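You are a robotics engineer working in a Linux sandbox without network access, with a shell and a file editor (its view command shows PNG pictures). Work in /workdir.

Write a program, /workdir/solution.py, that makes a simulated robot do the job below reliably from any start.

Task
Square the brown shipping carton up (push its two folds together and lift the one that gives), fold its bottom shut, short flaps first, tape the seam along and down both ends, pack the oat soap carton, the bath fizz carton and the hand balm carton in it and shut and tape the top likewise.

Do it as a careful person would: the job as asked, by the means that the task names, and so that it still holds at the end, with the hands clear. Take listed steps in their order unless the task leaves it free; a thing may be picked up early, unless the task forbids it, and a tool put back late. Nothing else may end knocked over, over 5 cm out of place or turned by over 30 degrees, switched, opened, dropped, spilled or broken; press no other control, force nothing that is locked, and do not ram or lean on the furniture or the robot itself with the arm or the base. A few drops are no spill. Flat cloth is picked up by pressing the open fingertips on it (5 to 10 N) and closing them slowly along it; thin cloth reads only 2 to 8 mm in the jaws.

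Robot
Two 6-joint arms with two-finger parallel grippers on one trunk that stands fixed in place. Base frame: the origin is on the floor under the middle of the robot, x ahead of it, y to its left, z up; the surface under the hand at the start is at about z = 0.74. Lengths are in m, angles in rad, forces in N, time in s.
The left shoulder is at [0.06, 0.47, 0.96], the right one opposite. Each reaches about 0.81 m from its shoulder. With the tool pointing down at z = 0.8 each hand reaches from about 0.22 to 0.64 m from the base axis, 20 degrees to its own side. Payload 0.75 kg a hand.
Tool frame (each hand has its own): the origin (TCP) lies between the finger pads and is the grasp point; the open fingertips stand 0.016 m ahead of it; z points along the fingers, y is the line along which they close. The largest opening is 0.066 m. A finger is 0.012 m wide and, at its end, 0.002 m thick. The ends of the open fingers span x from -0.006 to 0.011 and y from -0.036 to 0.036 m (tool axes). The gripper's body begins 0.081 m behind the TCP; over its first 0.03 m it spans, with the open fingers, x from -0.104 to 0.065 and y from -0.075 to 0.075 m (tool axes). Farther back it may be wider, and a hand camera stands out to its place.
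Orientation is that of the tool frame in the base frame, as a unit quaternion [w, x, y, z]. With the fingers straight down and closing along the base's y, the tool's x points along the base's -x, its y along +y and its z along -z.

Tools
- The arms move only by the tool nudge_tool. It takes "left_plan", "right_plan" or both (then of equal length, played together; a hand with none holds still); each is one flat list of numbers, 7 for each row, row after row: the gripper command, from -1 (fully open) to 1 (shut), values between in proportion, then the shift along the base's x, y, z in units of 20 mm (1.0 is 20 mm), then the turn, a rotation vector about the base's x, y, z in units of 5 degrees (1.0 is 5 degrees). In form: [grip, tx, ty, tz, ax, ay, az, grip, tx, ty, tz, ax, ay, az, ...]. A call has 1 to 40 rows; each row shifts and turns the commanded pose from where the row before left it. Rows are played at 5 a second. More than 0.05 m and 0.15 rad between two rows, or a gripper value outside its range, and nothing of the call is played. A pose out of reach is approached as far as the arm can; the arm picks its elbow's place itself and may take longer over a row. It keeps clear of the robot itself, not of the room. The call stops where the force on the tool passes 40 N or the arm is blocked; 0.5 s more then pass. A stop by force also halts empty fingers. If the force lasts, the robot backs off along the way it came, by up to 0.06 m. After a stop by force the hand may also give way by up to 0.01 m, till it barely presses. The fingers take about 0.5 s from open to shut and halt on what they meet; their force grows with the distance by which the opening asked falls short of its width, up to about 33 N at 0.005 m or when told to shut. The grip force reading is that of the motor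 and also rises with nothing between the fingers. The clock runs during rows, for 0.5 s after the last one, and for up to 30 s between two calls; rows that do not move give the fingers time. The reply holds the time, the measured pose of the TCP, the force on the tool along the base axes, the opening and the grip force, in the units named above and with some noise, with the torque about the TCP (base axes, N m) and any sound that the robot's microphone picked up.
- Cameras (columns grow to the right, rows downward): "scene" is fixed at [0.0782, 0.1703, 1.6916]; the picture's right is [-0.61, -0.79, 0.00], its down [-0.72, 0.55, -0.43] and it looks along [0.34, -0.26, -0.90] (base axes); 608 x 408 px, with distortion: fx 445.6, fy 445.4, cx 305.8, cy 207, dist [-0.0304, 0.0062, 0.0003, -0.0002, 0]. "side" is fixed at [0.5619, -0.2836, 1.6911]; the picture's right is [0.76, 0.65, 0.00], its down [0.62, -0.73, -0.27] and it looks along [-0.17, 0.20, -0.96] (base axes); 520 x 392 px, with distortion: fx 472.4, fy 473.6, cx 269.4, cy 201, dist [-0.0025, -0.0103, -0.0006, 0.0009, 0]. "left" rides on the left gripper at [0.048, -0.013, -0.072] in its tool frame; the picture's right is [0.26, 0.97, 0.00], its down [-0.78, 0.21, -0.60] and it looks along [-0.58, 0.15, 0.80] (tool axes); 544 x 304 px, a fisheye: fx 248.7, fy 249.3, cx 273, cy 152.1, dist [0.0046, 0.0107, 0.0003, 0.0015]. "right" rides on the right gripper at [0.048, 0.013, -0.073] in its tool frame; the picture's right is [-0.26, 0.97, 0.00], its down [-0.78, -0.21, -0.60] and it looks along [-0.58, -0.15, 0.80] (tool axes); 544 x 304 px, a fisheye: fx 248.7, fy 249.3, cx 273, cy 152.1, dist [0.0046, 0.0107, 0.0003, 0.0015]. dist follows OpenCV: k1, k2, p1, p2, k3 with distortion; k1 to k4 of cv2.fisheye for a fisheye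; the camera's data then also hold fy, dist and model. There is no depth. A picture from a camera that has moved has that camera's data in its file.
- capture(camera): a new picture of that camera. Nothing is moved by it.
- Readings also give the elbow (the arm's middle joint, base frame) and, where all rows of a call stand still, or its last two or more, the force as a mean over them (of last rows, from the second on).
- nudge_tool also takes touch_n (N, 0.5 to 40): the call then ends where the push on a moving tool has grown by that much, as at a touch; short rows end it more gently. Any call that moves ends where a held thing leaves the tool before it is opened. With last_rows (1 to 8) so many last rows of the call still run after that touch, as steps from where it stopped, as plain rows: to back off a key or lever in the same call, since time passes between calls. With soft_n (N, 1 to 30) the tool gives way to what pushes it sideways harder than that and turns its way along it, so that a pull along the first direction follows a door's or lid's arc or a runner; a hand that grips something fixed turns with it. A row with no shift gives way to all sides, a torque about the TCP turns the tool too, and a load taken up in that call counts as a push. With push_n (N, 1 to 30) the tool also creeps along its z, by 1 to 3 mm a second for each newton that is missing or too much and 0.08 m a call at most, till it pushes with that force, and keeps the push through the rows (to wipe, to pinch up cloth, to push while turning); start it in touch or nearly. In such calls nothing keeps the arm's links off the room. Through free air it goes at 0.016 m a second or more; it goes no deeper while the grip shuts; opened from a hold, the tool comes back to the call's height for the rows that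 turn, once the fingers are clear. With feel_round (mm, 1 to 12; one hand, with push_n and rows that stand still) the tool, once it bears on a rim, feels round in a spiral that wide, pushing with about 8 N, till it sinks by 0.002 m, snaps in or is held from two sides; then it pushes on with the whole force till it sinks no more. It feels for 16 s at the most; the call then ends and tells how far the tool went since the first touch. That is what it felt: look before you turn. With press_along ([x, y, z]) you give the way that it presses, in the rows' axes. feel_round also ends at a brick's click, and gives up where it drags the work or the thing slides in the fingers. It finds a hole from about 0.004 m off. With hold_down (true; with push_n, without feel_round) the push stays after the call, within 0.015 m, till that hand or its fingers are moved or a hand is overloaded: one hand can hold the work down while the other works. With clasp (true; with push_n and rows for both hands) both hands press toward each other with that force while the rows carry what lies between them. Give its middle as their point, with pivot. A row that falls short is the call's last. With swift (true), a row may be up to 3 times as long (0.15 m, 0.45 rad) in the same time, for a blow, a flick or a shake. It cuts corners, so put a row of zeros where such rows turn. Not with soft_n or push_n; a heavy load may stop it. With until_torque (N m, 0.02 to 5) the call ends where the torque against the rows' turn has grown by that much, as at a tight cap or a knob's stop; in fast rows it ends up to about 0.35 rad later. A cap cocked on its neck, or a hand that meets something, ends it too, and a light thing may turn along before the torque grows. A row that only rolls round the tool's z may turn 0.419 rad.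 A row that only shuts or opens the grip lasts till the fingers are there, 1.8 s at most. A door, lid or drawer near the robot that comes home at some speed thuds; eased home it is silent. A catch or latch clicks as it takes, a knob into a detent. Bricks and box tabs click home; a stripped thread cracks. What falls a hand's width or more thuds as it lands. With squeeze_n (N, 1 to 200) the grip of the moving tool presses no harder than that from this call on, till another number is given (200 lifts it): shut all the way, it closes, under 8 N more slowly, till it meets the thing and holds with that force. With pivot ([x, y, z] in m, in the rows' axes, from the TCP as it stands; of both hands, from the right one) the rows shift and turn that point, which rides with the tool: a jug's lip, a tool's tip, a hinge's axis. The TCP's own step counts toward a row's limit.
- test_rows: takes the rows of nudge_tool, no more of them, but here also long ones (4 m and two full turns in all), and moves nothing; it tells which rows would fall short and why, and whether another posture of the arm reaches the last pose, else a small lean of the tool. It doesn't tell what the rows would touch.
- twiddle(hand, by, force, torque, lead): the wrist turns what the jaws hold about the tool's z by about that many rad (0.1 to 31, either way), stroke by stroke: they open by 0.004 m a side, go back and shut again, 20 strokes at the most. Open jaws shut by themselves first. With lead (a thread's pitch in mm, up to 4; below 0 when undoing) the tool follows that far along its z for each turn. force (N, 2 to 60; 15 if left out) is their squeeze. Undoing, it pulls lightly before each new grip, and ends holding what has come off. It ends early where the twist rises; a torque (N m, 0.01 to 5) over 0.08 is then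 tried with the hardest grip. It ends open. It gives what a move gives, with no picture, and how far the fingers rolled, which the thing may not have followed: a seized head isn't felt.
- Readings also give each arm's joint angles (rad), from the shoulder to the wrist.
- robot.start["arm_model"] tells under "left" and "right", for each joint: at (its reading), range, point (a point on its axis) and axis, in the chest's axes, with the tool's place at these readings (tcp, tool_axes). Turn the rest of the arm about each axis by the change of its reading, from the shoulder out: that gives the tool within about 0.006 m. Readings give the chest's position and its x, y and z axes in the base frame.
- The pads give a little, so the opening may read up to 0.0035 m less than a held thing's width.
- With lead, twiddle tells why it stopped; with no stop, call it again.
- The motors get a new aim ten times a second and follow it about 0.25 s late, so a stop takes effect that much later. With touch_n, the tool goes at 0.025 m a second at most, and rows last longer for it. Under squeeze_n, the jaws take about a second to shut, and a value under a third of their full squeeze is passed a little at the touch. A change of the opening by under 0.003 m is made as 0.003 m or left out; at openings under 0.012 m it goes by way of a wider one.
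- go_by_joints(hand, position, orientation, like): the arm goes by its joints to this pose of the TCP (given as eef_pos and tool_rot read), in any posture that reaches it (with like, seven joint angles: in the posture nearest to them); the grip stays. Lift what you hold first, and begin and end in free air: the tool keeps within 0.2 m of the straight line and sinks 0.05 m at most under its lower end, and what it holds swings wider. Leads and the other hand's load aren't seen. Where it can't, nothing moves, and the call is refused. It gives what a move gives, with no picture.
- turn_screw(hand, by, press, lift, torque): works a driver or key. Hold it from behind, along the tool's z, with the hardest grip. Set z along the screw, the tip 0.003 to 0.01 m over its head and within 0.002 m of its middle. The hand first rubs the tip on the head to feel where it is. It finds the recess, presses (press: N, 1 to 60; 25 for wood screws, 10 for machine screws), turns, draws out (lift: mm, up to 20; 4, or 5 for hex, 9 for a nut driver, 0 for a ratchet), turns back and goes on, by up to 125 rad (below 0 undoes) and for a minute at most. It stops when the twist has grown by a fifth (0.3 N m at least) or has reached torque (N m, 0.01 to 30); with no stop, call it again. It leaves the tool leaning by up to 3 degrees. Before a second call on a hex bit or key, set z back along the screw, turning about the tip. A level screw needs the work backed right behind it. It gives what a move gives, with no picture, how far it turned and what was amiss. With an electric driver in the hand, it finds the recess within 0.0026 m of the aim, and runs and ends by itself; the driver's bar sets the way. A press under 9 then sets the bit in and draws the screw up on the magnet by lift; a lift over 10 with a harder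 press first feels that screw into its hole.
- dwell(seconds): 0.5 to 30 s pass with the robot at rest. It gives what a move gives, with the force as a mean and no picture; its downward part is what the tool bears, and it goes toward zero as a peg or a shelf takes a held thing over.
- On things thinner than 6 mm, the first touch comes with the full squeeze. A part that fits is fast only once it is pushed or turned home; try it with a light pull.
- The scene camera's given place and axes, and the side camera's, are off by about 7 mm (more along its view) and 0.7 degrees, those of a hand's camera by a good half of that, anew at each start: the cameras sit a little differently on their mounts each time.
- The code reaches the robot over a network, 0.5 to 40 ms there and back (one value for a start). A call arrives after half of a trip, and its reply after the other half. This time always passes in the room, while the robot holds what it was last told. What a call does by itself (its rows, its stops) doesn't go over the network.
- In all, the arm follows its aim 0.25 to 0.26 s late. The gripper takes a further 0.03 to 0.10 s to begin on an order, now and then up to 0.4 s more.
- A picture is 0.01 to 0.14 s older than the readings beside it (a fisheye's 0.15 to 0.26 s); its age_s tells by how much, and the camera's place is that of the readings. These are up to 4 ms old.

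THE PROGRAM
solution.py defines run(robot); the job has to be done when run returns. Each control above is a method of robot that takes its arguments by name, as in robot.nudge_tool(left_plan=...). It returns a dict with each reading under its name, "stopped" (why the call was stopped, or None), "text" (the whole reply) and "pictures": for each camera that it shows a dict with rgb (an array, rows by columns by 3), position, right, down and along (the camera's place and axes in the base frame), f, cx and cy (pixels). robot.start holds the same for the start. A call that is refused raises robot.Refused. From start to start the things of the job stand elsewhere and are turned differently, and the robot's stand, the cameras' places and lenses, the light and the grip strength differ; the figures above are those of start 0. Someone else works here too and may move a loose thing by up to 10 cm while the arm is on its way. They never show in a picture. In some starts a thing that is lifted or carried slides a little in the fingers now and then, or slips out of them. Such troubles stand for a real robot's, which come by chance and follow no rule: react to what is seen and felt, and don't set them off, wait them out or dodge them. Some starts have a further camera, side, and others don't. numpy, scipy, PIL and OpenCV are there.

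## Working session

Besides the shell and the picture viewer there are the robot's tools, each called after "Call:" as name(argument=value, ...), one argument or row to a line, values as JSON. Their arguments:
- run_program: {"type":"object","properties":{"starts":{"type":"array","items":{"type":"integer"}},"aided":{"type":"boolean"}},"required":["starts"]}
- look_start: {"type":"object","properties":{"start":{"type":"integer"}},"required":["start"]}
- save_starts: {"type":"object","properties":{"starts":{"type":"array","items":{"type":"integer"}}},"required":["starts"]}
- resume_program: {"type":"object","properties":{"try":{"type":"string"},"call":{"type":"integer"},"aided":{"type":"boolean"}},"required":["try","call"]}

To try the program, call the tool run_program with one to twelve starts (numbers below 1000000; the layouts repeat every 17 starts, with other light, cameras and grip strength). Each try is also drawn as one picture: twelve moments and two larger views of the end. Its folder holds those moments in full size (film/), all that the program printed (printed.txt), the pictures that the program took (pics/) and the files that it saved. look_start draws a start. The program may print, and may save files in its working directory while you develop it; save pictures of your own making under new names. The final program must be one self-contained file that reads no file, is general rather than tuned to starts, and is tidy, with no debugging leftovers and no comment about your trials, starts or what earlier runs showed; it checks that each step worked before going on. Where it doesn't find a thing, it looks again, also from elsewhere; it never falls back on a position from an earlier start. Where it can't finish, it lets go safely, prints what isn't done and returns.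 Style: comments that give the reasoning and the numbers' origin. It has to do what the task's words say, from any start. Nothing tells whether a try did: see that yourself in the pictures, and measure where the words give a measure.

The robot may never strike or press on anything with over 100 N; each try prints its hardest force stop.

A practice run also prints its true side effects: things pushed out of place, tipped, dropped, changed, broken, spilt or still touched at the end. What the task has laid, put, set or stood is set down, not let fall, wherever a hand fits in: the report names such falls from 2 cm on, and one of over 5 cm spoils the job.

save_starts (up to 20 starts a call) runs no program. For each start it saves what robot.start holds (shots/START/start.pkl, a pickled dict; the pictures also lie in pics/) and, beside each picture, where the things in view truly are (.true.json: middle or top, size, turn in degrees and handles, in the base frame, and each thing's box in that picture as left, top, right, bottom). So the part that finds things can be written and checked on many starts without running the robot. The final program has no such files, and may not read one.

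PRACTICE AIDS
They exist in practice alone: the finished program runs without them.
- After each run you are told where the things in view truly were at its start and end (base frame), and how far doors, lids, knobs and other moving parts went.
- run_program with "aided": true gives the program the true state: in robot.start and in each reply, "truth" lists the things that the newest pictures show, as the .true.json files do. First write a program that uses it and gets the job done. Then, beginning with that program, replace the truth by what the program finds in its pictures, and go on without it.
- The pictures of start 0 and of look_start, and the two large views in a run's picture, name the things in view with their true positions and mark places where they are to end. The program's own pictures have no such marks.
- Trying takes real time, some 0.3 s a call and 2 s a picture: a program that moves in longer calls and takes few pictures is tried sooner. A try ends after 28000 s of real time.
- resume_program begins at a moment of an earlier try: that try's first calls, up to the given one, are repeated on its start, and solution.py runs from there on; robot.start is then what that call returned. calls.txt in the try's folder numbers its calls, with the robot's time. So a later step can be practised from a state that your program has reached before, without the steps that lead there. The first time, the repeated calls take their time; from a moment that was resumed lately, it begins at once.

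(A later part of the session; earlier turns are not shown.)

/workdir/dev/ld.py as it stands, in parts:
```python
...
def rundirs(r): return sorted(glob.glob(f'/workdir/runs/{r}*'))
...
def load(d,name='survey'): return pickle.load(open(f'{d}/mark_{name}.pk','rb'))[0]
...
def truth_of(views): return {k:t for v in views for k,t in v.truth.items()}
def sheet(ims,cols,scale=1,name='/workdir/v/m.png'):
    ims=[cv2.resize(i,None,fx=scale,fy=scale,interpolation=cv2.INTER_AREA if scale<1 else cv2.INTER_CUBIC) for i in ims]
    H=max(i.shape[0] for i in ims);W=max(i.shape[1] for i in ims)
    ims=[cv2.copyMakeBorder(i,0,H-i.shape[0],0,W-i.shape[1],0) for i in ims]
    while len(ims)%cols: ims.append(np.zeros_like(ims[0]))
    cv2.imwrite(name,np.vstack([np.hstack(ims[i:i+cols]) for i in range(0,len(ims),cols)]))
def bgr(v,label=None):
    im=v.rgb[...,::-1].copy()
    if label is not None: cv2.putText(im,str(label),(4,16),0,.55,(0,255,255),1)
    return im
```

```bash
cd /workdir && cat src/10_geometry.py src/20_arm.py
```

```text
import itertools
from dataclasses import dataclass, field, replace

import cv2
import numpy as np
from scipy.spatial import cKDTree
from scipy.spatial.transform import Rotation

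# ======================================================================================
# Geometry. Lengths are in metres, angles in radians, forces in newtons.
# ======================================================================================

DEG = np.pi / 180
X, Y, Z = np.eye(3)
TABLE = 0.74  # the calibration is shifted so that the table top lies exactly here


class Trouble(Exception):
    """A step did not work; the text says what was seen or felt."""


def vec(*numbers):
    return np.array(numbers, float)


def length(v):
    return np.linalg.norm(v, axis=-1)


def unit(v):
    return v / length(v)[..., None]


def wrapped(angle, period=2 * np.pi):
    return (angle + period / 2) % period - period / 2


def turned(rotation_vector):
    return Rotation.from_rotvec(rotation_vector).as_matrix()


def turn_of(R):
    return Rotation.from_matrix(R).as_rotvec()


def Rx(angle):
    return turned(np.multiply.outer(angle, X))


def Ry(angle):
    return turned(np.multiply.outer(angle, Y))


def Rz(angle):
    return turned(np.multiply.outer(angle, Z))


def axes_from(z, x):
    """Axes with the given z, and x as near to the given one as can be."""
    z = unit(z)
    x = unit(x - z * (x @ z))
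    return np.column_stack([x, np.cross(z, x), z])


DOWN = axes_from(-Z, -X)


def slanted(heading, slant, spin=0.0):
    """Tool axes for fingers that slant from straight down toward `heading` (degrees).

    Without spin the fingers close along a level line; at 90 degrees, in the upright plane.
    """
    return Rz(heading * DEG) @ Ry(-slant * DEG) @ DOWN @ Rz(spin * DEG)


@dataclass(frozen=True)
class Frame:
    """A place and three axes. Called with local coordinates, it gives the point."""

    p: np.ndarray
    R: np.ndarray

    def __call__(self, *local):
        return self.p + self.R @ local

    def __matmul__(self, other):
        return Frame(self(*other.p), self.R @ other.R)

    def inverse(self):
        return Frame(-self.R.T @ self.p, self.R.T)

    def local(self, points):
        return (points - self.p) @ self.R

    def world(self, points):
        return points @ self.R.T + self.p

    @property
    def yaw(self):
        return np.arctan2(self.R[1, 0], self.R[0, 0])


def on_table(x, y, yaw, height=0.0):
    return Frame(vec(x, y, TABLE + height), Rz(yaw))


BASE = Frame(np.zeros(3), np.eye(3))


class Block:
    """A cuboid between two corners that are given in a frame."""

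    def __init__(self, low, high, frame=BASE):
        self.half = np.subtract(high, low) / 2
        self.frame = Frame(frame(*(low + self.half)), frame.R)

    def distance(self, points):
        """From each point to the surface; below zero inside."""
        d = np.abs(self.frame.local(points)) - self.half
        return length(np.maximum(d, 0)) + np.minimum(d.max(-1), 0)

    def skin(self, spacing=0.016):
        """Points all over the surface."""
        ticks = [np.linspace(-1, 1, int(2 * h / spacing) + 2) for h in self.half]
        grid = np.array(list(itertools.product(*ticks)))
        return self.frame.world(grid[np.abs(grid).max(1) == 1] * self.half)


def clearance(points, blocks):
    """The least distance of the points from the blocks; exact only under 0.05 m."""
    low, high = points.min(0), points.max(0)
    middle, radius = (low + high) / 2, length(high - low) / 2
    near = [b for b in blocks if b.distance(middle) < radius + 0.05]
    return min([0.05] + [b.distance(points).min() for b in near])
# ======================================================================================
# The arms
# ======================================================================================

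# Link lengths and joint ranges are those of robot.start["arm_model"]. The reading's third
# joint is fixed at zero and left out. All poses in this program are of the fingertips.
UPPER_ARM = vec(0.0595, 0, 0.3)
FOREARM, WRIST_TO_TIP, TCP_TO_TIP = 0.3, 0.216, 0.016
CRANK = np.arctan2(UPPER_ARM[0], UPPER_ARM[2])
LOWEST = vec(-3.054, -1.815, CRANK + 10 * DEG, -3.054, -1.833, -3.054)  # elbow never straight
HIGHEST = vec(3.054, 1.222, 3.107, 3.054, 2.199, 3.054)
WIDEST = 0.066

# The joints act as springs with dry friction. STIFFNESS (N m per rad) is the force reading
# over the joints' lag; DRAG is the lag that is left after a move in free air.
STIFFNESS = vec(68, 220, 260, 54, 86, 13)
DRAG = vec(0.2, 0.5, 0.4, 0.1, 0.2, 0.1) * DEG
SAG = 7.0  # the arms also droop as if this weight hung from the wrist

# The right gripper, measured in pictures, in mm from the fingertips along the tool's axes.
# The left one is its mirror image.
GRIPPER = np.vstack([Block(vec(*low) / 1000, vec(*high) / 1000).skin() for low, high in (
    ((-35, -75, -118), (30, 75, -97)),     # finger rail
    ((30, 0, -114), (65, 28, -78)),        # hand camera
    ((-42, -25, -151), (20, 25, -116)),    # motor
    ((-122, -28, -154), (-40, 28, -114)),  # bracket with a second, larger camera
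    ((-30, -36, -231), (30, 36, -151)))])  # wrist
# One finger: a chisel of 12 x 2 mm that swells to 56 x 26 mm over its first 54 mm.
FINGER = np.array([(side * (0.006 + 0.022 * swell), back * (0.002 + 0.024 * swell), -depth)
                   for depth in np.arange(0, 0.098, 0.009)
                   for swell in [min(1, depth / 0.054)]
                   for side in (-1, 0, 1) for back in (0, 1)])
SLEEVE = 0.028 * Rz(np.arange(8) * np.pi / 4) @ X  # a ring round the forearm

# Where the hand cameras nominally sit, in the same axes (from the cameras' own data).
MOUNT = {"left": Frame(vec(0.048, -0.013, -0.089), turned([-0.544, -0.419, 1.264])),
         "right": Frame(vec(0.048, 0.013, -0.089), turned([-0.448, -0.583, 1.760]))}


@dataclass(frozen=True)
class Aim:
    """What a hand is to do: fingertip place, tool axes, opening, and a force to exert."""

    tip: np.ndarray
    R: np.ndarray
    gap: float = 0.0
    push: np.ndarray = field(default_factory=lambda: np.zeros(3))

    def but(self, **changes):
        return replace(self, **changes)

    def shifted(self, step):
        return replace(self, tip=self.tip + step)

    def toward(self, other, part):
        return Aim(self.tip + part * (other.tip - self.tip),
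                   turned(part * turn_of(other.R @ self.R.T)) @ self.R,
                   self.gap + part * (other.gap - self.gap),
                   self.push + part * (other.push - self.push))

    def within(self, frame):
        """This aim was given in `frame`; the same in the base frame."""
        return Aim(frame(*self.tip), frame.R @ self.R, self.gap, frame.R @ self.push)


class Arm:
    """One arm: its kinematics, its calibration, its last readings and its last order."""

    def __init__(self, name):
        self.name = name
        self.side = 1 if name == "right" else -1  # also the end of the carton that it works at
        self.shoulder = vec(0.06, -0.47 * self.side, 0.96)
        # Six joint offsets, the camera's shift and turn on its mount, the base's shift.
        self.errors = np.zeros(15)
        self.slack = np.zeros(6)    # -1 to 1: which way each joint's friction last resisted
        self.bias = np.zeros(6)     # correction of place and turn, found by `Rig.trim`
        self.contact = np.zeros(3)  # where an aim's force acts, in the tool's axes
        self.load = None            # (middle in the tool's axes, weight) of a held thing
        self.held = None            # points on a held thing, in the tool's axes
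        self.aim = self.wanted = self.ordered = None
        self.angles = self.residue = self.force = self.gap = None

    # ---- kinematics

    def links(self, q, nominal=False):
        """Fingertip frame, then a point on each joint's axis and that axis."""
        shoulder = self.shoulder if nominal else self.shoulder + self.errors[12:]
        upper = Rz(self.side * q[0]) @ Ry(q[1])
        fore = upper @ Ry(q[2])
        rolled = fore @ Rz(self.side * q[3])
        R = rolled @ Ry(q[4]) @ Rz(self.side * q[5])
        elbow = shoulder + upper @ UPPER_ARM
        wrist = elbow + FOREARM * fore[:, 2]
        points = np.array([shoulder, shoulder, elbow, elbow, wrist, wrist])
        axes = np.array([self.side * Z, upper[:, 1], upper[:, 1], self.side * fore[:, 2],
                         rolled[:, 1], self.side * R[:, 2]])
        return Frame(wrist + WRIST_TO_TIP * R[:, 2], R), points, axes

    def jacobian(self, q, point):
        _, points, axes = self.links(q)
        return np.vstack([np.cross(axes, point - points).T, axes.T])

    def solve(self, tip, R, bend=1):
        """Joint angles for one pose or many. `bend` is the sign of the wrist's bend."""
        x, y, z = np.moveaxis(tip - WRIST_TO_TIP * R[..., 2] - self.shoulder - self.errors[12:], -1, 0)
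        upper, out = length(UPPER_ARM), np.hypot(x, y)
        cosine = (out ** 2 + z ** 2 - upper ** 2 - FOREARM ** 2) / (2 * upper * FOREARM)
        elbow = np.arccos(np.clip(cosine, -1, 1))
        waist = np.arctan2(y, x)
        lift = np.arctan2(out, z) - np.arctan2(FOREARM * np.sin(elbow), upper + FOREARM * np.cos(elbow))
        M = Ry(-lift - elbow) @ Rz(-waist) @ R
        return np.stack([self.side * waist, lift - CRANK, elbow + CRANK,
                         self.side * np.arctan2(bend * M[..., 1, 2], bend * M[..., 0, 2]),
                         bend * np.arccos(np.clip(M[..., 2, 2], -1, 1)),
                         self.side * np.arctan2(bend * M[..., 2, 1], -bend * M[..., 2, 0])], -1)

    def room(self, q):
        """The least angle left to a joint's end, or to a straight wrist (which is singular)."""
        read = q - self.errors[:6]
        return min(np.min(read - LOWEST), np.min(HIGHEST - read), np.min(np.abs(read[..., 4])))

    def room_along(self, aims, bend):
        """The same along a path; a joint that jumps has passed its end between two aims."""
        q = self.solve(np.array([a.tip for a in aims]), np.array([a.R for a in aims]), bend)
        return -1 if (np.abs(np.diff(q, axis=0)) > np.pi / 2).any() else self.room(q)

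    def shape(self, q, gap, bare=0.0):
        """Points on forearm, gripper and what it holds, without the fingers' first `bare` m."""
        hand, (_, _, elbow, _, wrist, _), axes = self.links(q)
        finger = FINGER[FINGER[:, 2] <= -bare] + gap / 2 * Y
        own = [GRIPPER * (1, self.side, 1), finger, finger * (1, -1, 1)]
        if self.held is not None:
            own.append(self.held)
        ring = SLEEVE @ axes_from(axes[3], axes[2]).T
        forearm = np.linspace(elbow, wrist, 12)[:, None] + ring
        return np.vstack([hand.world(np.vstack(own)), forearm.reshape(-1, 3)])

    # ---- readings

    def take(self, reply):
        self.angles = np.delete(reply[self.name + "_joint angles"], 2)
        tcp = self.links(self.angles, nominal=True)[0](0, 0, -TCP_TO_TIP)
        self.residue = reply[self.name + "_eef_pos"] - tcp  # the place is read more finely
        self.force = np.array(reply[self.name + "_wrist_force"])
        self.gap = reply[self.name + "_width"]

    @property
    def q(self):
        return self.angles + self.errors[:6]

    @property
    def frame(self):
        hand = self.links(self.q)[0]
        return Frame(hand.p + self.residue, hand.R)

    @property
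    def tip(self):
        return self.frame.p

    @property
    def bend(self):
        return 1 if self.wanted[4] >= 0 else -1

    def accept_pose(self):
        """After a stop, the robot's order is the pose that the arm has reached."""
        self.aim = Aim(self.tip, self.frame.R, self.aim.gap if self.aim else min(self.gap, WIDEST))
        self.wanted, self.ordered = self.q, self.links(self.angles, nominal=True)[0]
        self.bias, self.slack = np.zeros(6), np.zeros(6)

    # ---- orders

    def order(self, aim, bend=None):
        """The joint angles and the pose to ask for, so that the true hand does `aim`."""
        tip, R = aim.tip + self.bias[:3], turned(self.bias[3:]) @ aim.R
        q = min((self.solve(tip, R, b) for b in ([bend] if bend else [1, -1])),
                key=lambda option: np.abs(option - self.wanted).sum())
        # A force comes from winding the joints' springs up by its torque.
        forces = [(self.contact, aim.push), (-WRIST_TO_TIP * Z, SAG * Z)]
        if self.load:
            forces.append((self.load[0], self.load[1] * Z))
        q = q + sum(force @ self.jacobian(q, tip + R @ point)[:3] for point, force in forces) / STIFFNESS
        # Friction changes sides within the first quarter of a degree of a joint's move.
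        self.slack = np.clip(self.slack + (q - self.wanted) / (0.25 * DEG), -1, 1)
        self.aim, self.wanted = aim, q
        angles = q - self.errors[:6] + self.slack * DRAG
        self.ordered = self.links(angles, nominal=True)[0]
        return angles, self.ordered


def tcp_of(frame):
    return frame(0, 0, -TCP_TO_TIP)


class Rig:
    """Both arms, and the blocks that they have to keep clear of."""

    def __init__(self, robot):
        self.robot = robot
        self.left, self.right = self.arms = Arm("left"), Arm("right")
        self.sounds = ""
        self.random = np.random.default_rng(0)
        # The robot's platform stands 0.1 m higher than the table, up to x = 0.183.
        self.things = {"table": [Block((0, -1, 0.5), (1.2, 1, TABLE))],
                       "platform": [Block((-0.25, -0.65, 0.5), (0.186, 0.65, 0.842))]}
        for arm in self.arms:
            arm.take(robot.start)
            arm.accept_pose()

    def blocks(self, *without):
        return [b for name, blocks in self.things.items() if name not in without for b in blocks]

    def other(self, arm):
        return self.left if arm is self.right else self.right

    def call(self, control, **arguments):
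        try:
            reply = getattr(self.robot, control)(**arguments)
        except self.robot.Refused as why:
            for arm in self.arms:
                arm.accept_pose()
            raise Trouble(f"the robot refused a move: {why}") from None
        if "left_eef_pos" in reply:
            for arm in self.arms:
                arm.take(reply)
        self.sounds += "".join(line for line in reply["text"].split("\n") if "heard" in line)
        return reply

    def move(self, ways, step=0.02, turn=5 * DEG, rest=1, stops=(), **options):
        """Lead one hand or both through aims, {arm: aim or list of aims}, in straight lines.

        A row takes 0.2 s, so `step` and `turn` set the speed. Returns why the robot stopped,
        if that is among the expected `stops`; any other stop is trouble.
        """
        ways = {arm: [arm.aim] + (way if isinstance(way, list) else [way]) for arm, way in ways.items()}
        rows = []
        for legs in zip(*(zip(way, way[1:]) for way in ways.values())):
            count = 1 + int(max(max(length(b.tip - a.tip) / step, length(turn_of(b.R @ a.R.T)) / turn,
                                    length(b.push - a.push) / 3) for a, b in legs) - 1e-6)
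            rows += [[a.toward(b, (k + 1) / count) for a, b in legs] for k in range(count)]
        rows += rows[-1:] * rest
        while rows:
            plans = {arm: [] for arm in ways}
            while rows and max(map(len, plans.values())) < 7 * 34:  # at most 40 rows a call
                self.add_row(plans, rows.pop(0))
            reply = self.call("nudge_tool", **{a.name + "_plan": p for a, p in plans.items()}, **options)
            for arm in ways:
                if reply["stopped"] or f"{arm.name} hand out of reach" in reply["text"]:
                    arm.accept_pose()
            if reply["stopped"]:
                if any(expected in reply["stopped"] for expected in stops):
                    return reply["stopped"]
                raise Trouble(reply["stopped"])
        return None

    @staticmethod
    def add_row(plans, aims):
        """One row for each hand, in nudge_tool's units; cut up if it is longer than allowed."""
        steps = []
        for arm, aim in zip(plans, aims):
            before = arm.ordered
            after = arm.order(aim)[1]
            steps.append((tcp_of(after) - tcp_of(before), turn_of(after.R @ before.R.T)))
        count = 1 + int(max(max(length(shift) / 0.045, length(turn) / 0.14) for shift, turn in steps))
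        for plan, aim, (shift, turn) in zip(plans.values(), aims, steps):
            grip = np.clip(1 - 2 * aim.gap / WIDEST, -1, 1)
            plan += [float(n) for n in (grip, *shift / count / 0.02, *turn / count / (5 * DEG))] * count

    def trim(self, *arms, tries=2, within=0.0015, only=None):
        """Correct the orders by what the hands still miss; along one direction if `only`."""
        for _ in range(tries):
            todo = []
            for arm in arms:
                miss = np.r_[arm.aim.tip - arm.tip, turn_of(arm.aim.R @ arm.frame.R.T)]
                if only is not None:
                    miss = np.r_[only * (miss[:3] @ only), 0, 0, 0]
                if length(miss[:3]) > within or length(miss[3:]) > 1 * DEG:
                    arm.bias = arm.bias + miss
                    todo.append(arm)
            if not todo:
                return
            self.move({arm: arm.aim for arm in todo}, rest=2)

    def grip(self, arm, gap, **options):
        self.move({arm: arm.aim.but(gap=gap)}, rest=2, stops=("held thing",), **options)

    # ---- moves through free air

    def travel(self, arm, aim, bend=None):
        """Take a hand to an aim by its joints, round whatever is in the way."""
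        if abs(aim.gap - arm.aim.gap) > 0.002 and arm.held is None:
            self.move({arm: arm.aim.but(gap=aim.gap)}, rest=0)
        bends = [bend] if bend else sorted((1, -1), key=lambda b: b != arm.bend)
        goals = [q for q in (arm.solve(aim.tip, aim.R, b) for b in bends) if arm.room(q) > 0]
        if not goals:
            raise Trouble(f"the {arm.name} hand cannot reach {aim.tip.round(2)}")
        route = self.route(arm, goals[0], aim.gap)
        arm.bias = np.zeros(6)
        for start, end in zip(route, route[1:]):
            # Short legs keep go_by_joints on the line in joint space that was checked.
            legs = 1 + int(np.max(np.abs(end - start) / vec(45, 45, 45, 100, 70, 200) / DEG))
            for q in np.linspace(start, end, legs + 1)[1:]:
                hand = arm.links(q)[0]
                angles, ordered = arm.order(Aim(hand.p, hand.R, aim.gap), 1 if q[4] >= 0 else -1)
                reply = self.call("go_by_joints", hand=arm.name, position=tcp_of(ordered).tolist(),
                                  orientation=np.roll(Rotation.from_matrix(ordered.R).as_quat(), 1).tolist(),
                                  like=np.insert(angles, 2, 0).tolist())
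                if reply["stopped"]:
                    arm.accept_pose()
                    raise Trouble(reply["stopped"])

    def route(self, arm, goal, gap):
        """Joint angles from here to `goal`: straight if that is free, else over random stations."""
        blocks, other = self.blocks(), self.other(arm)
        neighbour = cKDTree(other.shape(other.q, other.gap))

        def free(q):
            points = arm.shape(q, gap)
            return min(clearance(points, blocks), neighbour.query(points, distance_upper_bound=0.05)[0].min())

        start = arm.solve(arm.aim.tip, arm.aim.R, arm.bend)
        ends = [(q, free(q) - 0.003) for q in (start, goal)]

        def passable(a, b):
            # 25 mm of room, but less near an end that has less itself.
            line = np.linspace(a, b, 3 + int(np.abs(b - a) @ vec(0.5, 0.5, 0.4, 0.2, 0.2, 0.12) / 0.025))
            return all(free(q) >= min([0.025] + [room + 0.03 * np.abs(q - end).max() for end, room in ends])
                       for q in self.random.permutation(line))

        def station(near, scatter):
            hand = arm.links(near)[0]
            q = arm.solve(hand.p + self.random.uniform(0.03, 0.2) * Z, hand.R, 1 if near[4] >= 0 else -1)
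            return q + scatter * self.random.normal(size=6) * vec(0.3, 0.2, 0.2, 0.4, 0.3, 0.4)

        if passable(start, goal):
            return [start, goal]
        trees = [[start]], [[goal]]
        for attempt in range(600):
            grown, facing = trees[attempt % 2], trees[1 - attempt % 2]
            branch = grown[self.random.integers(len(grown))]
            q = station(branch[-1], min(1.5, attempt / 40))
            if len(branch) < 4 and arm.room(q) > 3 * DEG and passable(branch[-1], q):
                grown.append(branch + [q])
                for match in sorted(facing, key=len)[:8]:
                    if passable(q, match[-1]):
                        return (branch + [q] + match[::-1])[::1 if attempt % 2 == 0 else -1]
        raise Trouble(f"no free way for the {arm.name} hand")

    def park(self, *arms):
        """High up and out at the side, where a hand is in nobody's way."""
        for arm in arms:
            self.travel(arm, Aim(vec(0.3, -0.45 * arm.side, 1.03), DOWN, arm.aim.gap), bend=1)
```

```bash
cd /workdir && cat src/30_camera.py build.py dev/hooks.py dev/ld.py dev/sim.py; cat solution.py | tail -40
```

```text
# ======================================================================================
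# The hand cameras and their calibration
# ======================================================================================

class View:
    """A picture from a hand's camera, with the readings that tell where it was taken."""

    def __init__(self, rig, arm, rest=2):
        rig.move({arm: arm.aim}, rest=rest)  # the picture is up to 0.26 s older than the readings
        picture = rig.call("capture", camera=arm.name)["pictures"][arm.name]
        self.arm, self.rgb, self.dist = arm, picture["rgb"], picture["dist"]
        self.focal, self.centre = vec(picture["f"], picture["fy"]), vec(picture["cx"], picture["cy"])
        self.angles, self.residue, self.gap = arm.angles, arm.residue, arm.gap
        self.place()

    def place(self):
        errors = self.arm.errors
        hand, mount = self.arm.links(self.angles + errors[:6])[0], MOUNT[self.arm.name]
        self.hand = Frame(hand.p + self.residue, hand.R)
        self.eye = self.hand @ Frame(mount.p + errors[6:9], turned(errors[9:12]) @ mount.R)

    def spread(self, angle):
        """The fisheye's distortion factor at an angle off its axis."""
        return 1 + sum(k * angle ** (2 * n + 2) for n, k in enumerate(self.dist))

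    def pixels(self, points):
        local = self.eye.local(points)
        out = length(local[..., :2]) + 1e-12
        angle = np.arctan2(out, local[..., 2])
        return local[..., :2] * (angle * self.spread(angle) / out)[..., None] * self.focal + self.centre

    def bearings(self, pixels):
        """Unit rays in the camera's own axes."""
        flat = (pixels - self.centre) / self.focal
        angle = out = length(flat) + 1e-12
        for _ in range(6):
            angle = out / self.spread(angle)
        return np.concatenate([flat * (np.sin(angle) / out)[..., None], np.cos(angle)[..., None]], -1)


def looking(arm, eye, target, roll=0.0):
    """The aim that puts a hand's camera at `eye` with `target` in view above the fingers."""
    mount = MOUNT[arm.name]
    sight = mount.R @ vec(0, -np.sin(14 * DEG), np.cos(14 * DEG))
    R = axes_from(target - eye, Rz(roll * DEG) @ -X - Z / 2) @ axes_from(sight, X).T
    return Aim(eye - R @ mount.p, R, WIDEST)


def features(views):
    """SIFT features of one camera's views, except on the fingers, which are dark in them all."""
    lit = np.percentile([v.rgb.max(-1) for v in views], 80, axis=0) > 95
    mask = cv2.erode(lit.astype(np.uint8), np.ones((9, 9), np.uint8))
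    sift = cv2.SIFT_create(1500, contrastThreshold=0.015, enable_precise_upscale=True)
    found = []
    for view in views:
        points, looks = sift.detectAndCompute(cv2.cvtColor(view.rgb, cv2.COLOR_RGB2GRAY), mask)
        if len(points) > 10:
            found.append((view, view.bearings(np.array([p.pt for p in points])),
                          np.sqrt(looks / looks.sum(1, keepdims=True))))
    return found


def matches(first, second, gate, ratio):
    """Bearings of features that look alike and whose rays pass within `gate` rad of each other."""
    (a, bearings_a, looks_a), (b, bearings_b, looks_b) = first, second
    rays_a, rays_b, base = bearings_a @ a.eye.R.T, bearings_b @ b.eye.R.T, unit(b.eye.p - a.eye.p)
    normals = unit(np.cross(base, rays_a))
    meet = ((np.abs(normals @ rays_b.T) < gate) & (np.cross(normals, base) @ rays_b.T > 0)
            & ((rays_a @ base)[:, None] > rays_b @ base - gate))
    unlike = np.sqrt(np.maximum(2 - 2 * np.where(meet, looks_a @ looks_b.T, 0), 0))
    rows = np.arange(len(unlike))
    best, second_best = np.argpartition(unlike, 1, axis=1)[:, :2].T
    good = ((unlike[rows, best] < np.minimum(0.42, ratio * unlike[rows, second_best]))
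            & (unlike.argmin(0)[best] == rows))
    return bearings_a[good], bearings_b[best[good]]


def calibrate(rig, views):
    """Find both arms' errors from the rule that two rays to one feature must meet.

    The readings are off by degrees at the wrist, which is centimetres at the fingertips, but
    mostly as constant offsets of the joints. Returns the features' places.
    """
    found = [f for arm in rig.arms for f in features([v for v in views if v.arm is arm])]
    # How large the errors are expected to be, after the robot's description.
    prior = np.tile(np.repeat([1.2 * DEG, 3 * DEG, 0.0025, 0.3 * DEG, 0.004], 3), 2)

    def leverage(view):
        """How the camera's place and turn change with each of the 30 errors."""
        own = np.hstack([view.arm.jacobian(view.angles + view.arm.errors[:6], view.eye.p),
                         np.kron(np.eye(2), view.hand.R), np.eye(6, 3)])
        return np.hstack([own * (view.arm is arm) for arm in rig.arms])

    # Each round matches anew within a narrower gate, and tolerates ever smaller misses (rad).
    for gate, ratio, tolerances in ((0.2, 0.72, np.geomspace(0.06, 0.004, 10)),
                                    (0.02, 0.75, np.geomspace(0.008, 0.003, 4)),
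                                    (0.008, 0.8, np.geomspace(0.003, 0.002, 4))):
        pairs = [(a[0], b[0], *matches(a, b, gate, ratio)) for a, b in itertools.combinations(found, 2)
                 if length(a[0].eye.p - b[0].eye.p) > 0.03]
        pairs = [pair for pair in pairs if len(pair[2]) >= 5]
        if len(pairs) < len(views):
            raise Trouble("too few features to calibrate the arms")
        for tolerance in tolerances:
            errors = np.concatenate([arm.errors for arm in rig.arms])
            normal, slope, places = np.diag(prior ** -2), errors / prior ** 2, []
            levers = {view: leverage(view) for view in views}
            for first, second, a, b in pairs:
                a, b, base = a @ first.eye.R.T, b @ second.eye.R.T, second.eye.p - first.eye.p
                na, nb, ab = np.cross(base, a), np.cross(base, b), np.cross(a, b)
                size = np.hypot(length(na), length(nb))[:, None]
                miss = (ab @ base)[:, None] / size
                by_base = ab - miss * (np.cross(a, na) + np.cross(b, nb)) / size
                by_a = np.cross(a, -nb - miss * np.cross(na, base) / size)
                by_b = np.cross(b, na - miss * np.cross(nb, base) / size)
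                J = (np.hstack([-by_base, by_a]) @ levers[first] + np.hstack([by_base, by_b]) @ levers[second]) / size
                weighted = J / (1 + (miss / tolerance) ** 2) ** 2 / (3 * tolerance) ** 2
                normal, slope = normal + weighted.T @ J, slope + weighted.T @ miss[:, 0]
                sure = (np.abs(miss[:, 0]) < tolerance) & (length(ab) > 0.15)
                places.append((first.eye.p + a * ((nb * ab).sum(1) / length(ab) ** 2)[:, None])[sure])
            rig.left.errors, rig.right.errors = np.split(errors - np.linalg.solve(normal, slope), 2)
            for view in views:
                view.place()
    return np.vstack(places)


# Camera place, spot looked at on the table, and roll in degrees. The set swings every joint
# widely, as the calibration needs, and stays 0.16 m above the table. It shows the goods
# (left), the carton (middle) and the tape gun (right) from at least three sides each.
SURVEY = {
    "left": ((0.21, 0.34, 1.16, 0.43, 0.19, 70), (0.28, 0.39, 0.98, 0.47, -0.16, 80),
             (0.45, 0.40, 0.99, 0.49, -0.06, 30), (0.25, 0.31, 0.96, 0.51, -0.20, -70),
             (0.32, 0.11, 0.98, 0.46, -0.22, -70), (0.35, 0.07, 1.03, 0.51, -0.16, -70),
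             (0.39, -0.04, 1.11, 0.45, -0.21, 80), (0.38, 0.03, 1.11, 0.41, 0.13, 60),
             (0.30, 0.18, 1.16, 0.46, 0.16, -70)),
    "right": ((0.35, -0.04, 1.01, 0.47, -0.07, 10), (0.35, -0.15, 1.03, 0.49, -0.13, 80),
              (0.41, -0.11, 1.09, 0.45, -0.50, -80), (0.36, -0.30, 1.16, 0.40, -0.53, -80),
              (0.22, -0.28, 1.03, 0.50, -0.14, -80), (0.21, -0.35, 0.99, 0.52, -0.12, -80),
              (0.21, -0.53, 0.96, 0.55, -0.20, 80), (0.23, -0.60, 0.99, 0.49, -0.05, -30),
              (0.39, -0.61, 1.17, 0.43, -0.49, -80))}


def survey(rig, scatter=0.0):
    """Look round with each hand in turn; `scatter` varies the places for a second round."""
    views = []
    for arm in rig.right, rig.left:
        rig.park(rig.other(arm))
        for *eye, x, y, roll in SURVEY[arm.name]:
            eye = eye + scatter * rig.random.uniform((-1, -1, 0), (0, 1, 1))
            rig.travel(arm, looking(arm, eye, vec(x, y, TABLE), roll), bend=1)
            views.append(View(rig, arm))
    return views
#!/usr/bin/env python3
"""build.py final -> solution.py = src/*.py ; build.py -> only dev/prog.py"""
import glob,sys
s='\n\n\n'.join(open(f).read().strip('\n') for f in sorted(glob.glob('/workdir/src/*.py')))+'\n'
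open('/workdir/dev/prog.py','w').write(s)
if sys.argv[1:]==['final']: open('/workdir/solution.py','w').write(s)
"""dev only: logging, saved views, marks"""
import prog,pickle,time,os,traceback,sys
from prog import *
np.set_printoptions(precision=4,suppress=True,linewidth=200)
S=dict(n=0,truth={},fresh=set(),t=0,views=0)
LOG=open('log.txt','a')
def log(*a): print(*a,file=LOG); LOG.flush()
def f(v,n=0): return '['+' '.join(f'{a:.{n}f}' for a in np.atleast_1d(v))+']'
def state(a): return f"{a.name[0]}{f(a.tip,3)} e{f((a.tip-a.aim.tip)*1e3)}{f(turn_of(a.frame.R@a.aim.R.T)/DEG)} F{f(a.force)} w{a.gap*1e3:.0f}"
def who():
    fr=sys._getframe(2)
    while fr.f_code.co_name in('move','call','travel','trim','grip','park','__init__','<lambda>','<genexpr>','<listcomp>') and fr.f_back: fr=fr.f_back
    return f'{fr.f_code.co_name}:{fr.f_lineno}'
def carton():
    o=[]
    for k,t in sorted(S['truth'].items()):
        if k not in S['fresh']: continue
        if k=='C': o.append(f"C{t['centre']} y{t['yaw']:.0f} t{t['tilt']:.0f}")
        elif k.startswith('C ') and 'now' in t: o.append(k.split()[1][:1]+k.split()[2][0].upper()+f"{t['now']:.0f}")
    return ' '.join(o)
_call=Rig.call
def call(s,control,**k):
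    w=who()
    try: r=_call(s,control,**k)
    except Trouble as e: log('REFUSED',w,e); raise
    S['n']+=1; S['t']=r.get('time',S['t']); S['fresh']=set()
    for t in r.get('truth') or []: n=t['name'].replace('brown shipping carton','C').strip(); S['truth'][n]=t; S['fresh'].add(n)
    arms=[a for a in s.arms if a.name+'_plan' in k or k.get('hand')==a.name]
    extra=[l for l in r['text'].split('\n') if not l.startswith(('left_','right_','chest','time','left joints','right joints','stop'))] if control!='capture' else [carton()]
    log(f"#{S['n']} {control[:2]} {w} t{S['t']:.0f}",' | '.join(state(a) for a in arms),r.get('stopped') or '',*extra)
    return r
Rig.call=call
Rig.__getstate__=lambda s:{k:v for k,v in s.__dict__.items() if k!='robot'}
_init=View.__init__
def init(s,rig,arm,*a,**k):
    _init(s,rig,arm,*a,**k); s.truth={n:S['truth'][n] for n in S['fresh']}; s.n=S['n']; s.lag=(arm.q-arm.wanted,arm.slack.copy()); s.miss=arm.tip-arm.aim.tip
    pickle.dump(s,open(f"v{S['n']:04d}_{arm.name}.pkl",'wb'))
View.__init__=init
def peek(rig,cam='scene'):
    r=rig.call('capture',camera=cam); cv2.imwrite(f"s{S['n']:04d}.png",r['pictures'][cam]['rgb'][...,::-1])
def mark(name,obj): log(f"MARK {name} call {S['n']}"); pickle.dump((obj,S),open(f'mark_{name}.pk','wb'))
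def unmark(path):
    obj,s=pickle.load(open(path,'rb')); S.update(s); return obj
import sys,os; sys.path.insert(0,'/workdir/dev'); os.makedirs('/tmp/dry',exist_ok=True); os.chdir('/tmp/dry')
from hooks import *
import glob
def rundirs(r): return sorted(glob.glob(f'/workdir/runs/{r}*'))
def last(): return sorted(glob.glob('/workdir/runs/*'),key=os.path.getmtime)[-1]
def load(d,name='survey'): return pickle.load(open(f'{d}/mark_{name}.pk','rb'))[0]
def views_of(d,lo=0,hi=9999): return [pickle.load(open(p,'rb')) for p in sorted(glob.glob(d+'/v0*.pkl')) if lo<=int(p.split('/')[-1][1:5])<=hi]
def truth_of(views): return {k:t for v in views for k,t in v.truth.items()}
def sheet(ims,cols,scale=1,name='/workdir/v/m.png'):
    ims=[cv2.resize(i,None,fx=scale,fy=scale,interpolation=cv2.INTER_AREA if scale<1 else cv2.INTER_CUBIC) for i in ims]
    H=max(i.shape[0] for i in ims);W=max(i.shape[1] for i in ims)
    ims=[cv2.copyMakeBorder(i,0,H-i.shape[0],0,W-i.shape[1],0) for i in ims]
    while len(ims)%cols: ims.append(np.zeros_like(ims[0]))
    cv2.imwrite(name,np.vstack([np.hstack(ims[i:i+cols]) for i in range(0,len(ims),cols)]))
def bgr(v,label=None):
    im=v.rgb[...,::-1].copy()
    if label is not None: cv2.putText(im,str(label),(4,16),0,.55,(0,255,255),1)
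    return im
"""a robot that does just what it is told (for dry runs)"""
from prog import *
class Sim:
    class Refused(Exception): pass
    def __init__(s,rig=None):
        s.arms=[Arm('left'),Arm('right')]; s.gap={}
        for i,a in enumerate(s.arms):
            a.angles=rig.arms[i].angles.copy() if rig else a.solve(vec(.33,-.15*a.side,1.),DOWN); a.ordered=rig.arms[i].ordered if rig else a.links(a.angles)[0]; a.gap=rig.arms[i].gap if rig else .066
        s.start=s.reply()
    def reply(s):
        r={'time':0,'stopped':None,'text':''}
        for a in s.arms: r.update({a.name+'_eef_pos':tcp_of(a.links(a.angles)[0]),a.name+'_wrist_force':[0,0,0],a.name+'_width':a.gap,a.name+'_joint angles':np.insert(a.angles,2,0)})
        return r
    def nudge_tool(s,**k):
        for a in s.arms:
            rows=np.reshape(k.get(a.name+'_plan',[]),(-1,7)); assert len(rows)<=40
            for row in rows:
                assert length(row[1:4])*.02<.05 and length(row[4:])*5*DEG<.15,row
                R=turned(row[4:]*5*DEG)@a.ordered.R; a.ordered=Frame(tcp_of(a.ordered)+row[1:4]*.02+.016*R[:,2],R); a.gap=(1-row[0])*.033
                a.angles=min((a.solve(a.ordered.p,R,b) for b in (1,-1)),key=lambda q:np.abs(q-a.angles).sum())
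        return s.reply()
    def dwell(s,**k): return s.reply()
    def go_by_joints(s,hand,position,orientation,like):
        a=s.arms[hand=='right']; a.angles=np.delete(like,2); a.ordered=a.links(a.angles)[0]; return s.reply()
    def capture(s,camera): return dict(s.reply(),pictures={camera:dict(rgb=np.zeros((304,544,3),np.uint8),f=249,fy=249,cx=273,cy=152,dist=[0]*4)})
import sys; sys.path.insert(0,'/workdir/dev')
from hooks import *
def run(robot):
    rig=Rig(robot)
    rig.things['unknown']=[Block((.15,-.8,.7),(1,.6,.86)),Block((.55,-.6,.7),(1,.2,1.01))]
    rig.park(*rig.arms)
    views=survey(rig); t=time.time(); P=calibrate(rig,views); log('cal',time.time()-t,len(P))
    mark('survey',(rig,views,P))
```

```bash
cd /workdir && cat dev/edge.py dev/gun.py dev/lay.py; ls runs | wc -l; ls runs | tail -30
```

```text
from kin import *
import cv2
from scipy.ndimage import map_coordinates
def prep(pic):
    """log colours, lightly smoothed; a mask of what is neither finger nor the lens's black rim"""
    if 'lab' in pic: return pic
    rgb=pic['rgb'].astype(np.float32); g=np.log(cv2.GaussianBlur(rgb,(0,0),.8)+12)
    pic['lab']=np.dstack([g.mean(2),2.5*(g[...,0]-g[...,2]),3*(g[...,0]+g[...,2]-2*g[...,1])/2]).astype(np.float32)
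    if 'free' not in pic: pic['free']=np.ones(rgb.shape[:2],np.uint8)
    return pic
def hidden(eye,P,quads,eps=.003):
    """quads: (n,3,3) corner, side, side"""
    if len(quads)==0: return np.zeros(len(P),bool)
    Q=A(quads); o,a,b=Q[:,0],Q[:,1],Q[:,2]; n=np.cross(a,b); d=P-eye; L=np.linalg.norm(d,axis=1)
    den=d@n.T; t=((o-eye)*n).sum(1)/np.where(np.abs(den)<1e-12,1e-12,den)
    H=eye+t[...,None]*d[:,None]-o; nn=(n*n).sum(1)
    s=(H*np.cross(b,n)).sum(2)/nn; r=(H*np.cross(n,a)).sum(2)/nn
    la,lb=np.linalg.norm(a,axis=1),np.linalg.norm(b,axis=1); m=.0008
    return ((t>0)&((1-t)*L[:,None]>eps)&(s*la>m)&((1-s)*la>m)&(r*lb>m)&((1-r)*lb>m)).any(1)
def box_model(c,R,size):
    h=A(size)/2; V=lambda *s:c+R@(h*s); E=[];Q=[]
    for a in (-1,1):
        for b in (-1,1): E+=[(V(-1,a,b),V(1,a,b)),(V(a,-1,b),V(a,1,b)),(V(a,b,-1),V(a,b,1))]
        Q+=[(V(a,-1,-1),R[:,1]*size[1],R[:,2]*size[2]),(V(-1,a,-1),R[:,0]*size[0],R[:,2]*size[2]),(V(-1,-1,a),R[:,0]*size[0],R[:,1]*size[1])]
    return A(E),Q
def samples(E,counts):
    k=np.repeat(np.arange(len(E)),counts); f=np.concatenate([.06+.88*(np.arange(n)+.5)/n for n in counts])[:,None]
    d=E[k,1]-E[k,0]; return E[k,0]+d*f,d/np.linalg.norm(d,axis=1,keepdims=True),k
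def profile(pic,P,T,reach):
    uv=project(pic,P); t=project(pic,P+T*1e-3)-uv; L=np.linalg.norm(t,axis=1); t/=L[:,None]+1e-9; n=t[:,::-1]*[1,-1]
    s=np.arange(-reach-1,reach+1.01,.5); acc=0; ok=1
    for a in (-2.,0,2.):
        m=(uv[:,None]+n[:,None]*s[None,:,None]+a*t[:,None]).astype(np.float32)
        acc=acc+cv2.remap(pic['lab'],m[...,0],m[...,1],cv2.INTER_LINEAR)/3
        ok=ok*cv2.remap(pic['free'],m[...,0],m[...,1],cv2.INTER_NEAREST)
    g=np.linalg.norm(acc[:,4:]-acc[:,:-4],axis=2)*(ok[:,4:]*ok[:,:-4])
    return uv,n,s[2:-2],g,ok[:,len(s)//2]>0,L
def fit(model,x0,sd,pics,reaches=(12,8,5,3,2.5),gap=.008,floor=.04):
    x=A(x0,float); sd=A(sd,float); free=np.flatnonzero(sd>0)
    for reach in reaches:
        E,Q=model(x); counts=np.maximum(2,(np.linalg.norm(E[:,1]-E[:,0],axis=1)/gap).astype(int))
        P,T,k=samples(E,counts); dP=[]
        for i in free:
            y=x.copy(); y[i]+=sd[i]*.01; dP.append((samples(model(y)[0],counts)[0]-P)/.01)
        Js=[];Gs=[];Ks=[]
        for pic in pics:
            prep(pic); vis=~hidden(pic['position'],P,Q)&((P-pic['position'])@pic['along']>.02)
            if vis.sum()<3: continue
            uv,n,s,g,ok,L=profile(pic,P[vis],T[vis],reach); ok&=L>.15
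            J=np.stack([((project(pic,P[vis]+d[vis]*.01)-uv)*n).sum(1)/.01 for d in dP],1)
            Js.append(J[ok]);Gs.append(g[ok]);Ks.append(k[vis][ok])
        if not Js: return x,0,0,None
        J,G,K=np.vstack(Js),np.vstack(Gs),np.concatenate(Ks)
        peak=np.zeros_like(G); peak[:,1:-1]=(G[:,1:-1]>=G[:,:-2])&(G[:,1:-1]>G[:,2:])&(G[:,:-2]>0)&(G[:,2:]>0)
        W=peak*np.clip((G-floor)/(G+.1),0,1); sub=np.zeros_like(G)
        sub[:,1:-1]=.25*(G[:,:-2]-G[:,2:])/np.minimum(G[:,:-2]-2*G[:,1:-1]+G[:,2:],-1e-6); S=s+np.clip(sub,-.25,.25)
        dx=np.zeros(len(free)); z=(x-A(x0))[free]/sd[free]
        for sg in np.geomspace(reach*.6,max(.8,reach*.2),6):
            w=W*np.exp(-.5*((S-(J@dx)[:,None])/sg)**2); tot=w.sum(1); tgt=(w*S).sum(1)/(tot+1e-9); w=tot/(tot+.15)/(sg*sg*4)
            H=J.T@(J*w[:,None])+np.eye(len(free)); dx=np.linalg.solve(H,J.T@(w*tgt)-z)
        x[free]+=dx*sd[free]
    hit=(W*np.exp(-.5*((S-(J@dx)[:,None])/1.2)**2)).max(1)
    out=np.zeros(len(x)); out[free]=np.sqrt(np.diag(np.linalg.inv(H)))*sd[free]
    return x,float((hit>.15).mean()) if len(hit) else 0.,len(hit),out
def draw(pic,EQ,scale=1.7,im=None,col=(0,0,255)):
    if im is None: im=cv2.resize(pic['rgb'][...,::-1],None,fx=scale,fy=scale,interpolation=cv2.INTER_CUBIC)
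    E,Q=EQ; P,T,k=samples(E,np.maximum(2,(np.linalg.norm(E[:,1]-E[:,0],axis=1)/.005).astype(int)))
    P=P[~hidden(pic['position'],P,Q)&((P-pic['position'])@pic['along']>.02)]
    if len(P):
      for u in project(pic,P): cv2.circle(im,tuple(int(round(c*16)) for c in (u+.5)*scale-.5),12,col,-1,cv2.LINE_AA,4)
    return im
def sheet(ims,cols,name='/workdir/v/m.png'):
    H=max(i.shape[0] for i in ims);W=max(i.shape[1] for i in ims)
    ims=[cv2.copyMakeBorder(i,0,H-i.shape[0],0,W-i.shape[1],0) for i in ims]
    while len(ims)%cols: ims.append(np.zeros_like(ims[0]))
    cv2.imwrite(name,np.vstack([np.hstack(ims[i:i+cols]) for i in range(0,len(ims),cols)]))
from bot import *
def grasp(beta=25*D,x=-.175):
    R=A([[-np.cos(beta),0,np.sin(beta)],[0,1,0],[-np.sin(beta),0,-np.cos(beta)]])
    return tip([x,.030,-.016],R),R
def upright(s,lam):
    x=-Z*np.cos(lam)-s*np.sin(lam); y=-s*np.cos(lam)+Z*np.sin(lam); return np.column_stack([x,y,np.cross(x,y)])
def tool(o,Rg,gr): return o+Rg@gr[0],Rg@gr[1]
def gun_at(b,gr):
    Rg=b.R['right']@gr[1].T; return b.p['right']-Rg@gr[0],Rg
def drooped(gr,a=15*D):
    c=A([-.186,.03,0]); Q=Ry(-a); return c+Q@(gr[0]-c),Q@gr[1]
def grasp2(beta=3*D,x=-.188):
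    R=A([[np.cos(beta),0,np.sin(beta)],[0,-1,0],[np.sin(beta),0,-np.cos(beta)]])
    return tip([x,.030,-.016],R),R
def drooped2(gr,a=54*D):
    return gr[0],Ry(-a)@gr[1]
from col import *
import json,glob
def layout(i):
    T={}
    for f in glob.glob(f'/workdir/shots/{i}/pics/*.true.json'):
        d=json.load(open(f)); d=d if isinstance(d,list) else d.get('things',d.get('truth'))
        for t in d: T[t['name'].replace('brown shipping carton','C')]=t
    return T
def box(t,pad=0): return (A(t['centre']),Rz(t['yaw']*D),A(t['size'])+pad)
def gunboxes(t):
    R=Rz(t['yaw']*D); o=A([*t['centre'][:2],.768])+R@A([.1415,-.0505,0])
    return [(o+R@A(c),R,s) for c,s in (([-.0975,.0586,0],[.108,.108,.056]),([-.07,.005,0],[.165,.04,.056]),([-.225,.03,0],[.135,.02,.03]))]
if __name__=='__main__':
    for i in range(17):
        T=layout(i); f=lambda k:' '.join(f'{v*1e3:.0f}' for v in T[k]['centre'][:2])+f" {T[k]['yaw']:.0f}" if k in T else '-'
        g=([k for k in T if 'gun' in k]+['gun'])[0]; o=[k for k in T if not k.startswith('C') and not any(w in k for w in('gun','oat','bath','balm','board'))]
        print(i,'C',f('C'),'| gun',f(g),'| brd',f('green work board'),'| s',f('oat soap carton'),'f',f('bath fizz carton'),'b',f('hand balm carton'),[(k[-8:],f(k),T[k]['size']) for k in o])
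52
024_start8
025_start8
026_start8
027_start8
028_start8
029_start8
030_start8
031_start8
032_start8
033_start8
034_start8
035_start8
036_start8
037_start8
038_start8
039_start8
040_start8
041_start8
042_start0
042_start4
043_start1
043_start11
043_start12
043_start15
043_start2
043_start3
043_start5
043_start6
043_start7
043_start9
```

```bash
cd /workdir && cat > /tmp/a.py <<'E'
exec(open('/workdir/dev/ld.py').read())
d=rundirs('043_start1')[0]
print(d)
rig,views,P=load(d)
T=truth_of(views)
for k,t in T.items(): print(k,t)
sheet([bgr(v,i) for i,v in enumerate(views)],3,.9)
E
python3 /tmp/a.py
```

```text
/workdir/runs/043_start1
C right wall {'name': 'brown shipping carton right wall', 'centre': [0.509, -0.288, 0.744], 'moves': 'turns', 'axis': [-0.79, -0.62, 0.0], 'pivot': [0.463, -0.229, 0.743], 'now': 2.0, 'shut_open': [90.0, 0.0]}
C back wall {'name': 'brown shipping carton back wall', 'centre': [0.487, -0.261, 0.751], 'moves': 'turns', 'axis': [-0.79, -0.62, 0.0], 'pivot': [0.555, -0.347, 0.749], 'now': 178.0, 'shut_open': [90.0, 0.0]}
C left wall {'name': 'brown shipping carton left wall', 'centre': [0.373, -0.115, 0.748], 'moves': 'turns', 'axis': [-0.79, -0.62, 0.0], 'pivot': [0.419, -0.174, 0.749], 'now': 2.0, 'shut_open': [90.0, 0.0]}
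oat soap carton {'name': 'oat soap carton', 'centre': [0.567, 0.205, 0.764], 'size': [0.086, 0.052, 0.032], 'yaw': 145.0, 'tilt': 0, 'foot_top_z': [0.748, 0.78]}
green work board {'name': 'green work board', 'centre': [0.513, 0.145, 0.744], 'size': [0.18, 0.24, 0.008], 'yaw': 145.0, 'tilt': 0, 'foot_top_z': [0.74, 0.748]}
C left top flap {'name': 'brown shipping carton left top flap', 'centre': [0.44, -0.062, 0.748], 'handles': [[0.464, -0.044, 0.748]], 'moves': 'turns', 'axis': [-0.62, 0.79, -0.03], 'pivot': [0.41, -0.086, 0.748], 'now': 0.0, 'shut_open': [90.0, 0.0]}
C left bottom flap {'name': 'brown shipping carton left bottom flap', 'centre': [0.306, -0.167, 0.748], 'handles': [[0.298, -0.204, 0.749]], 'moves': 'turns', 'axis': [0.62, -0.79, 0.03], 'pivot': [0.336, -0.144, 0.748], 'now': 0.0, 'shut_open': [90.0, 0.0]}
C back top flap {'name': 'brown shipping carton back top flap', 'centre': [0.557, -0.206, 0.751], 'handles': [[0.581, -0.187, 0.751]], 'moves': 'turns', 'axis': [-0.62, 0.79, 0.0], 'pivot': [0.527, -0.229, 0.751], 'now': 0.0, 'shut_open': [90.0, 0.0]}
C {'name': 'brown shipping carton', 'centre': [0.395, -0.142, 0.742], 'size': [0.22, 0.101, 0.004], 'yaw': -52.0, 'tilt': 0, 'foot_top_z': [0.74, 0.743]}
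C inside {'name': 'brown shipping carton inside', 'top': [0.36, -0.17, 0.818], 'size': [0.208, 0.138], 'yaw': -52.0}
C right top flap {'name': 'brown shipping carton right top flap', 'centre': [0.576, -0.236, 0.744], 'handles': [[0.599, -0.218, 0.744]], 'moves': 'turns', 'axis': [0.62, -0.79, 0.03], 'pivot': [0.546, -0.259, 0.744], 'now': -0.0, 'shut_open': [90.0, 0.0]}
C front bottom flap {'name': 'brown shipping carton front bottom flap', 'centre': [0.325, -0.197, 0.742], 'handles': [[0.28, -0.187, 0.742]], 'moves': 'turns', 'axis': [-0.62, 0.79, 0.0], 'pivot': [0.355, -0.174, 0.742], 'now': 0.0, 'shut_open': [90.0, 0.0]}
C back bottom flap {'name': 'brown shipping carton back bottom flap', 'centre': [0.417, -0.315, 0.751], 'handles': [[0.416, -0.362, 0.751]], 'moves': 'turns', 'axis': [0.62, -0.79, 0.0], 'pivot': [0.447, -0.292, 0.751], 'now': 0.0, 'shut_open': [90.0, 0.0]}
C front top flap {'name': 'brown shipping carton front top flap', 'centre': [0.465, -0.088, 0.742], 'handles': [[0.488, -0.069, 0.742]], 'moves': 'turns', 'axis': [0.62, -0.79, 0.0], 'pivot': [0.435, -0.111, 0.742], 'now': 0.0, 'shut_open': [90.0, 0.0]}
hand balm carton {'name': 'hand balm carton', 'centre': [0.465, 0.078, 0.765], 'size': [0.128, 0.038, 0.034], 'yaw': 145.0, 'tilt': 0, 'foot_top_z': [0.748, 0.782]}
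bath fizz carton {'name': 'bath fizz carton', 'centre': [0.507, 0.147, 0.768], 'size': [0.104, 0.048, 0.04], 'yaw': 145.0, 'tilt': 0, 'foot_top_z': [0.748, 0.788]}
C right bottom flap {'name': 'brown shipping carton right bottom flap', 'centre': [0.442, -0.341, 0.744], 'handles': [[0.404, -0.34, 0.744]], 'moves': 'turns', 'axis': [-0.62, 0.79, -0.03], 'pivot': [0.472, -0.317, 0.744], 'now': -0.0, 'shut_open': [90.0, 0.0]}
red tape gun {'name': 'red tape gun', 'centre': [0.49, -0.617, 0.769], 'size': [0.307, 0.125, 0.058], 'yaw': 6.0, 'tilt': 0, 'foot_top_z': [0.74, 0.798], 'handles': [[0.399, -0.645, 0.769]]}
```

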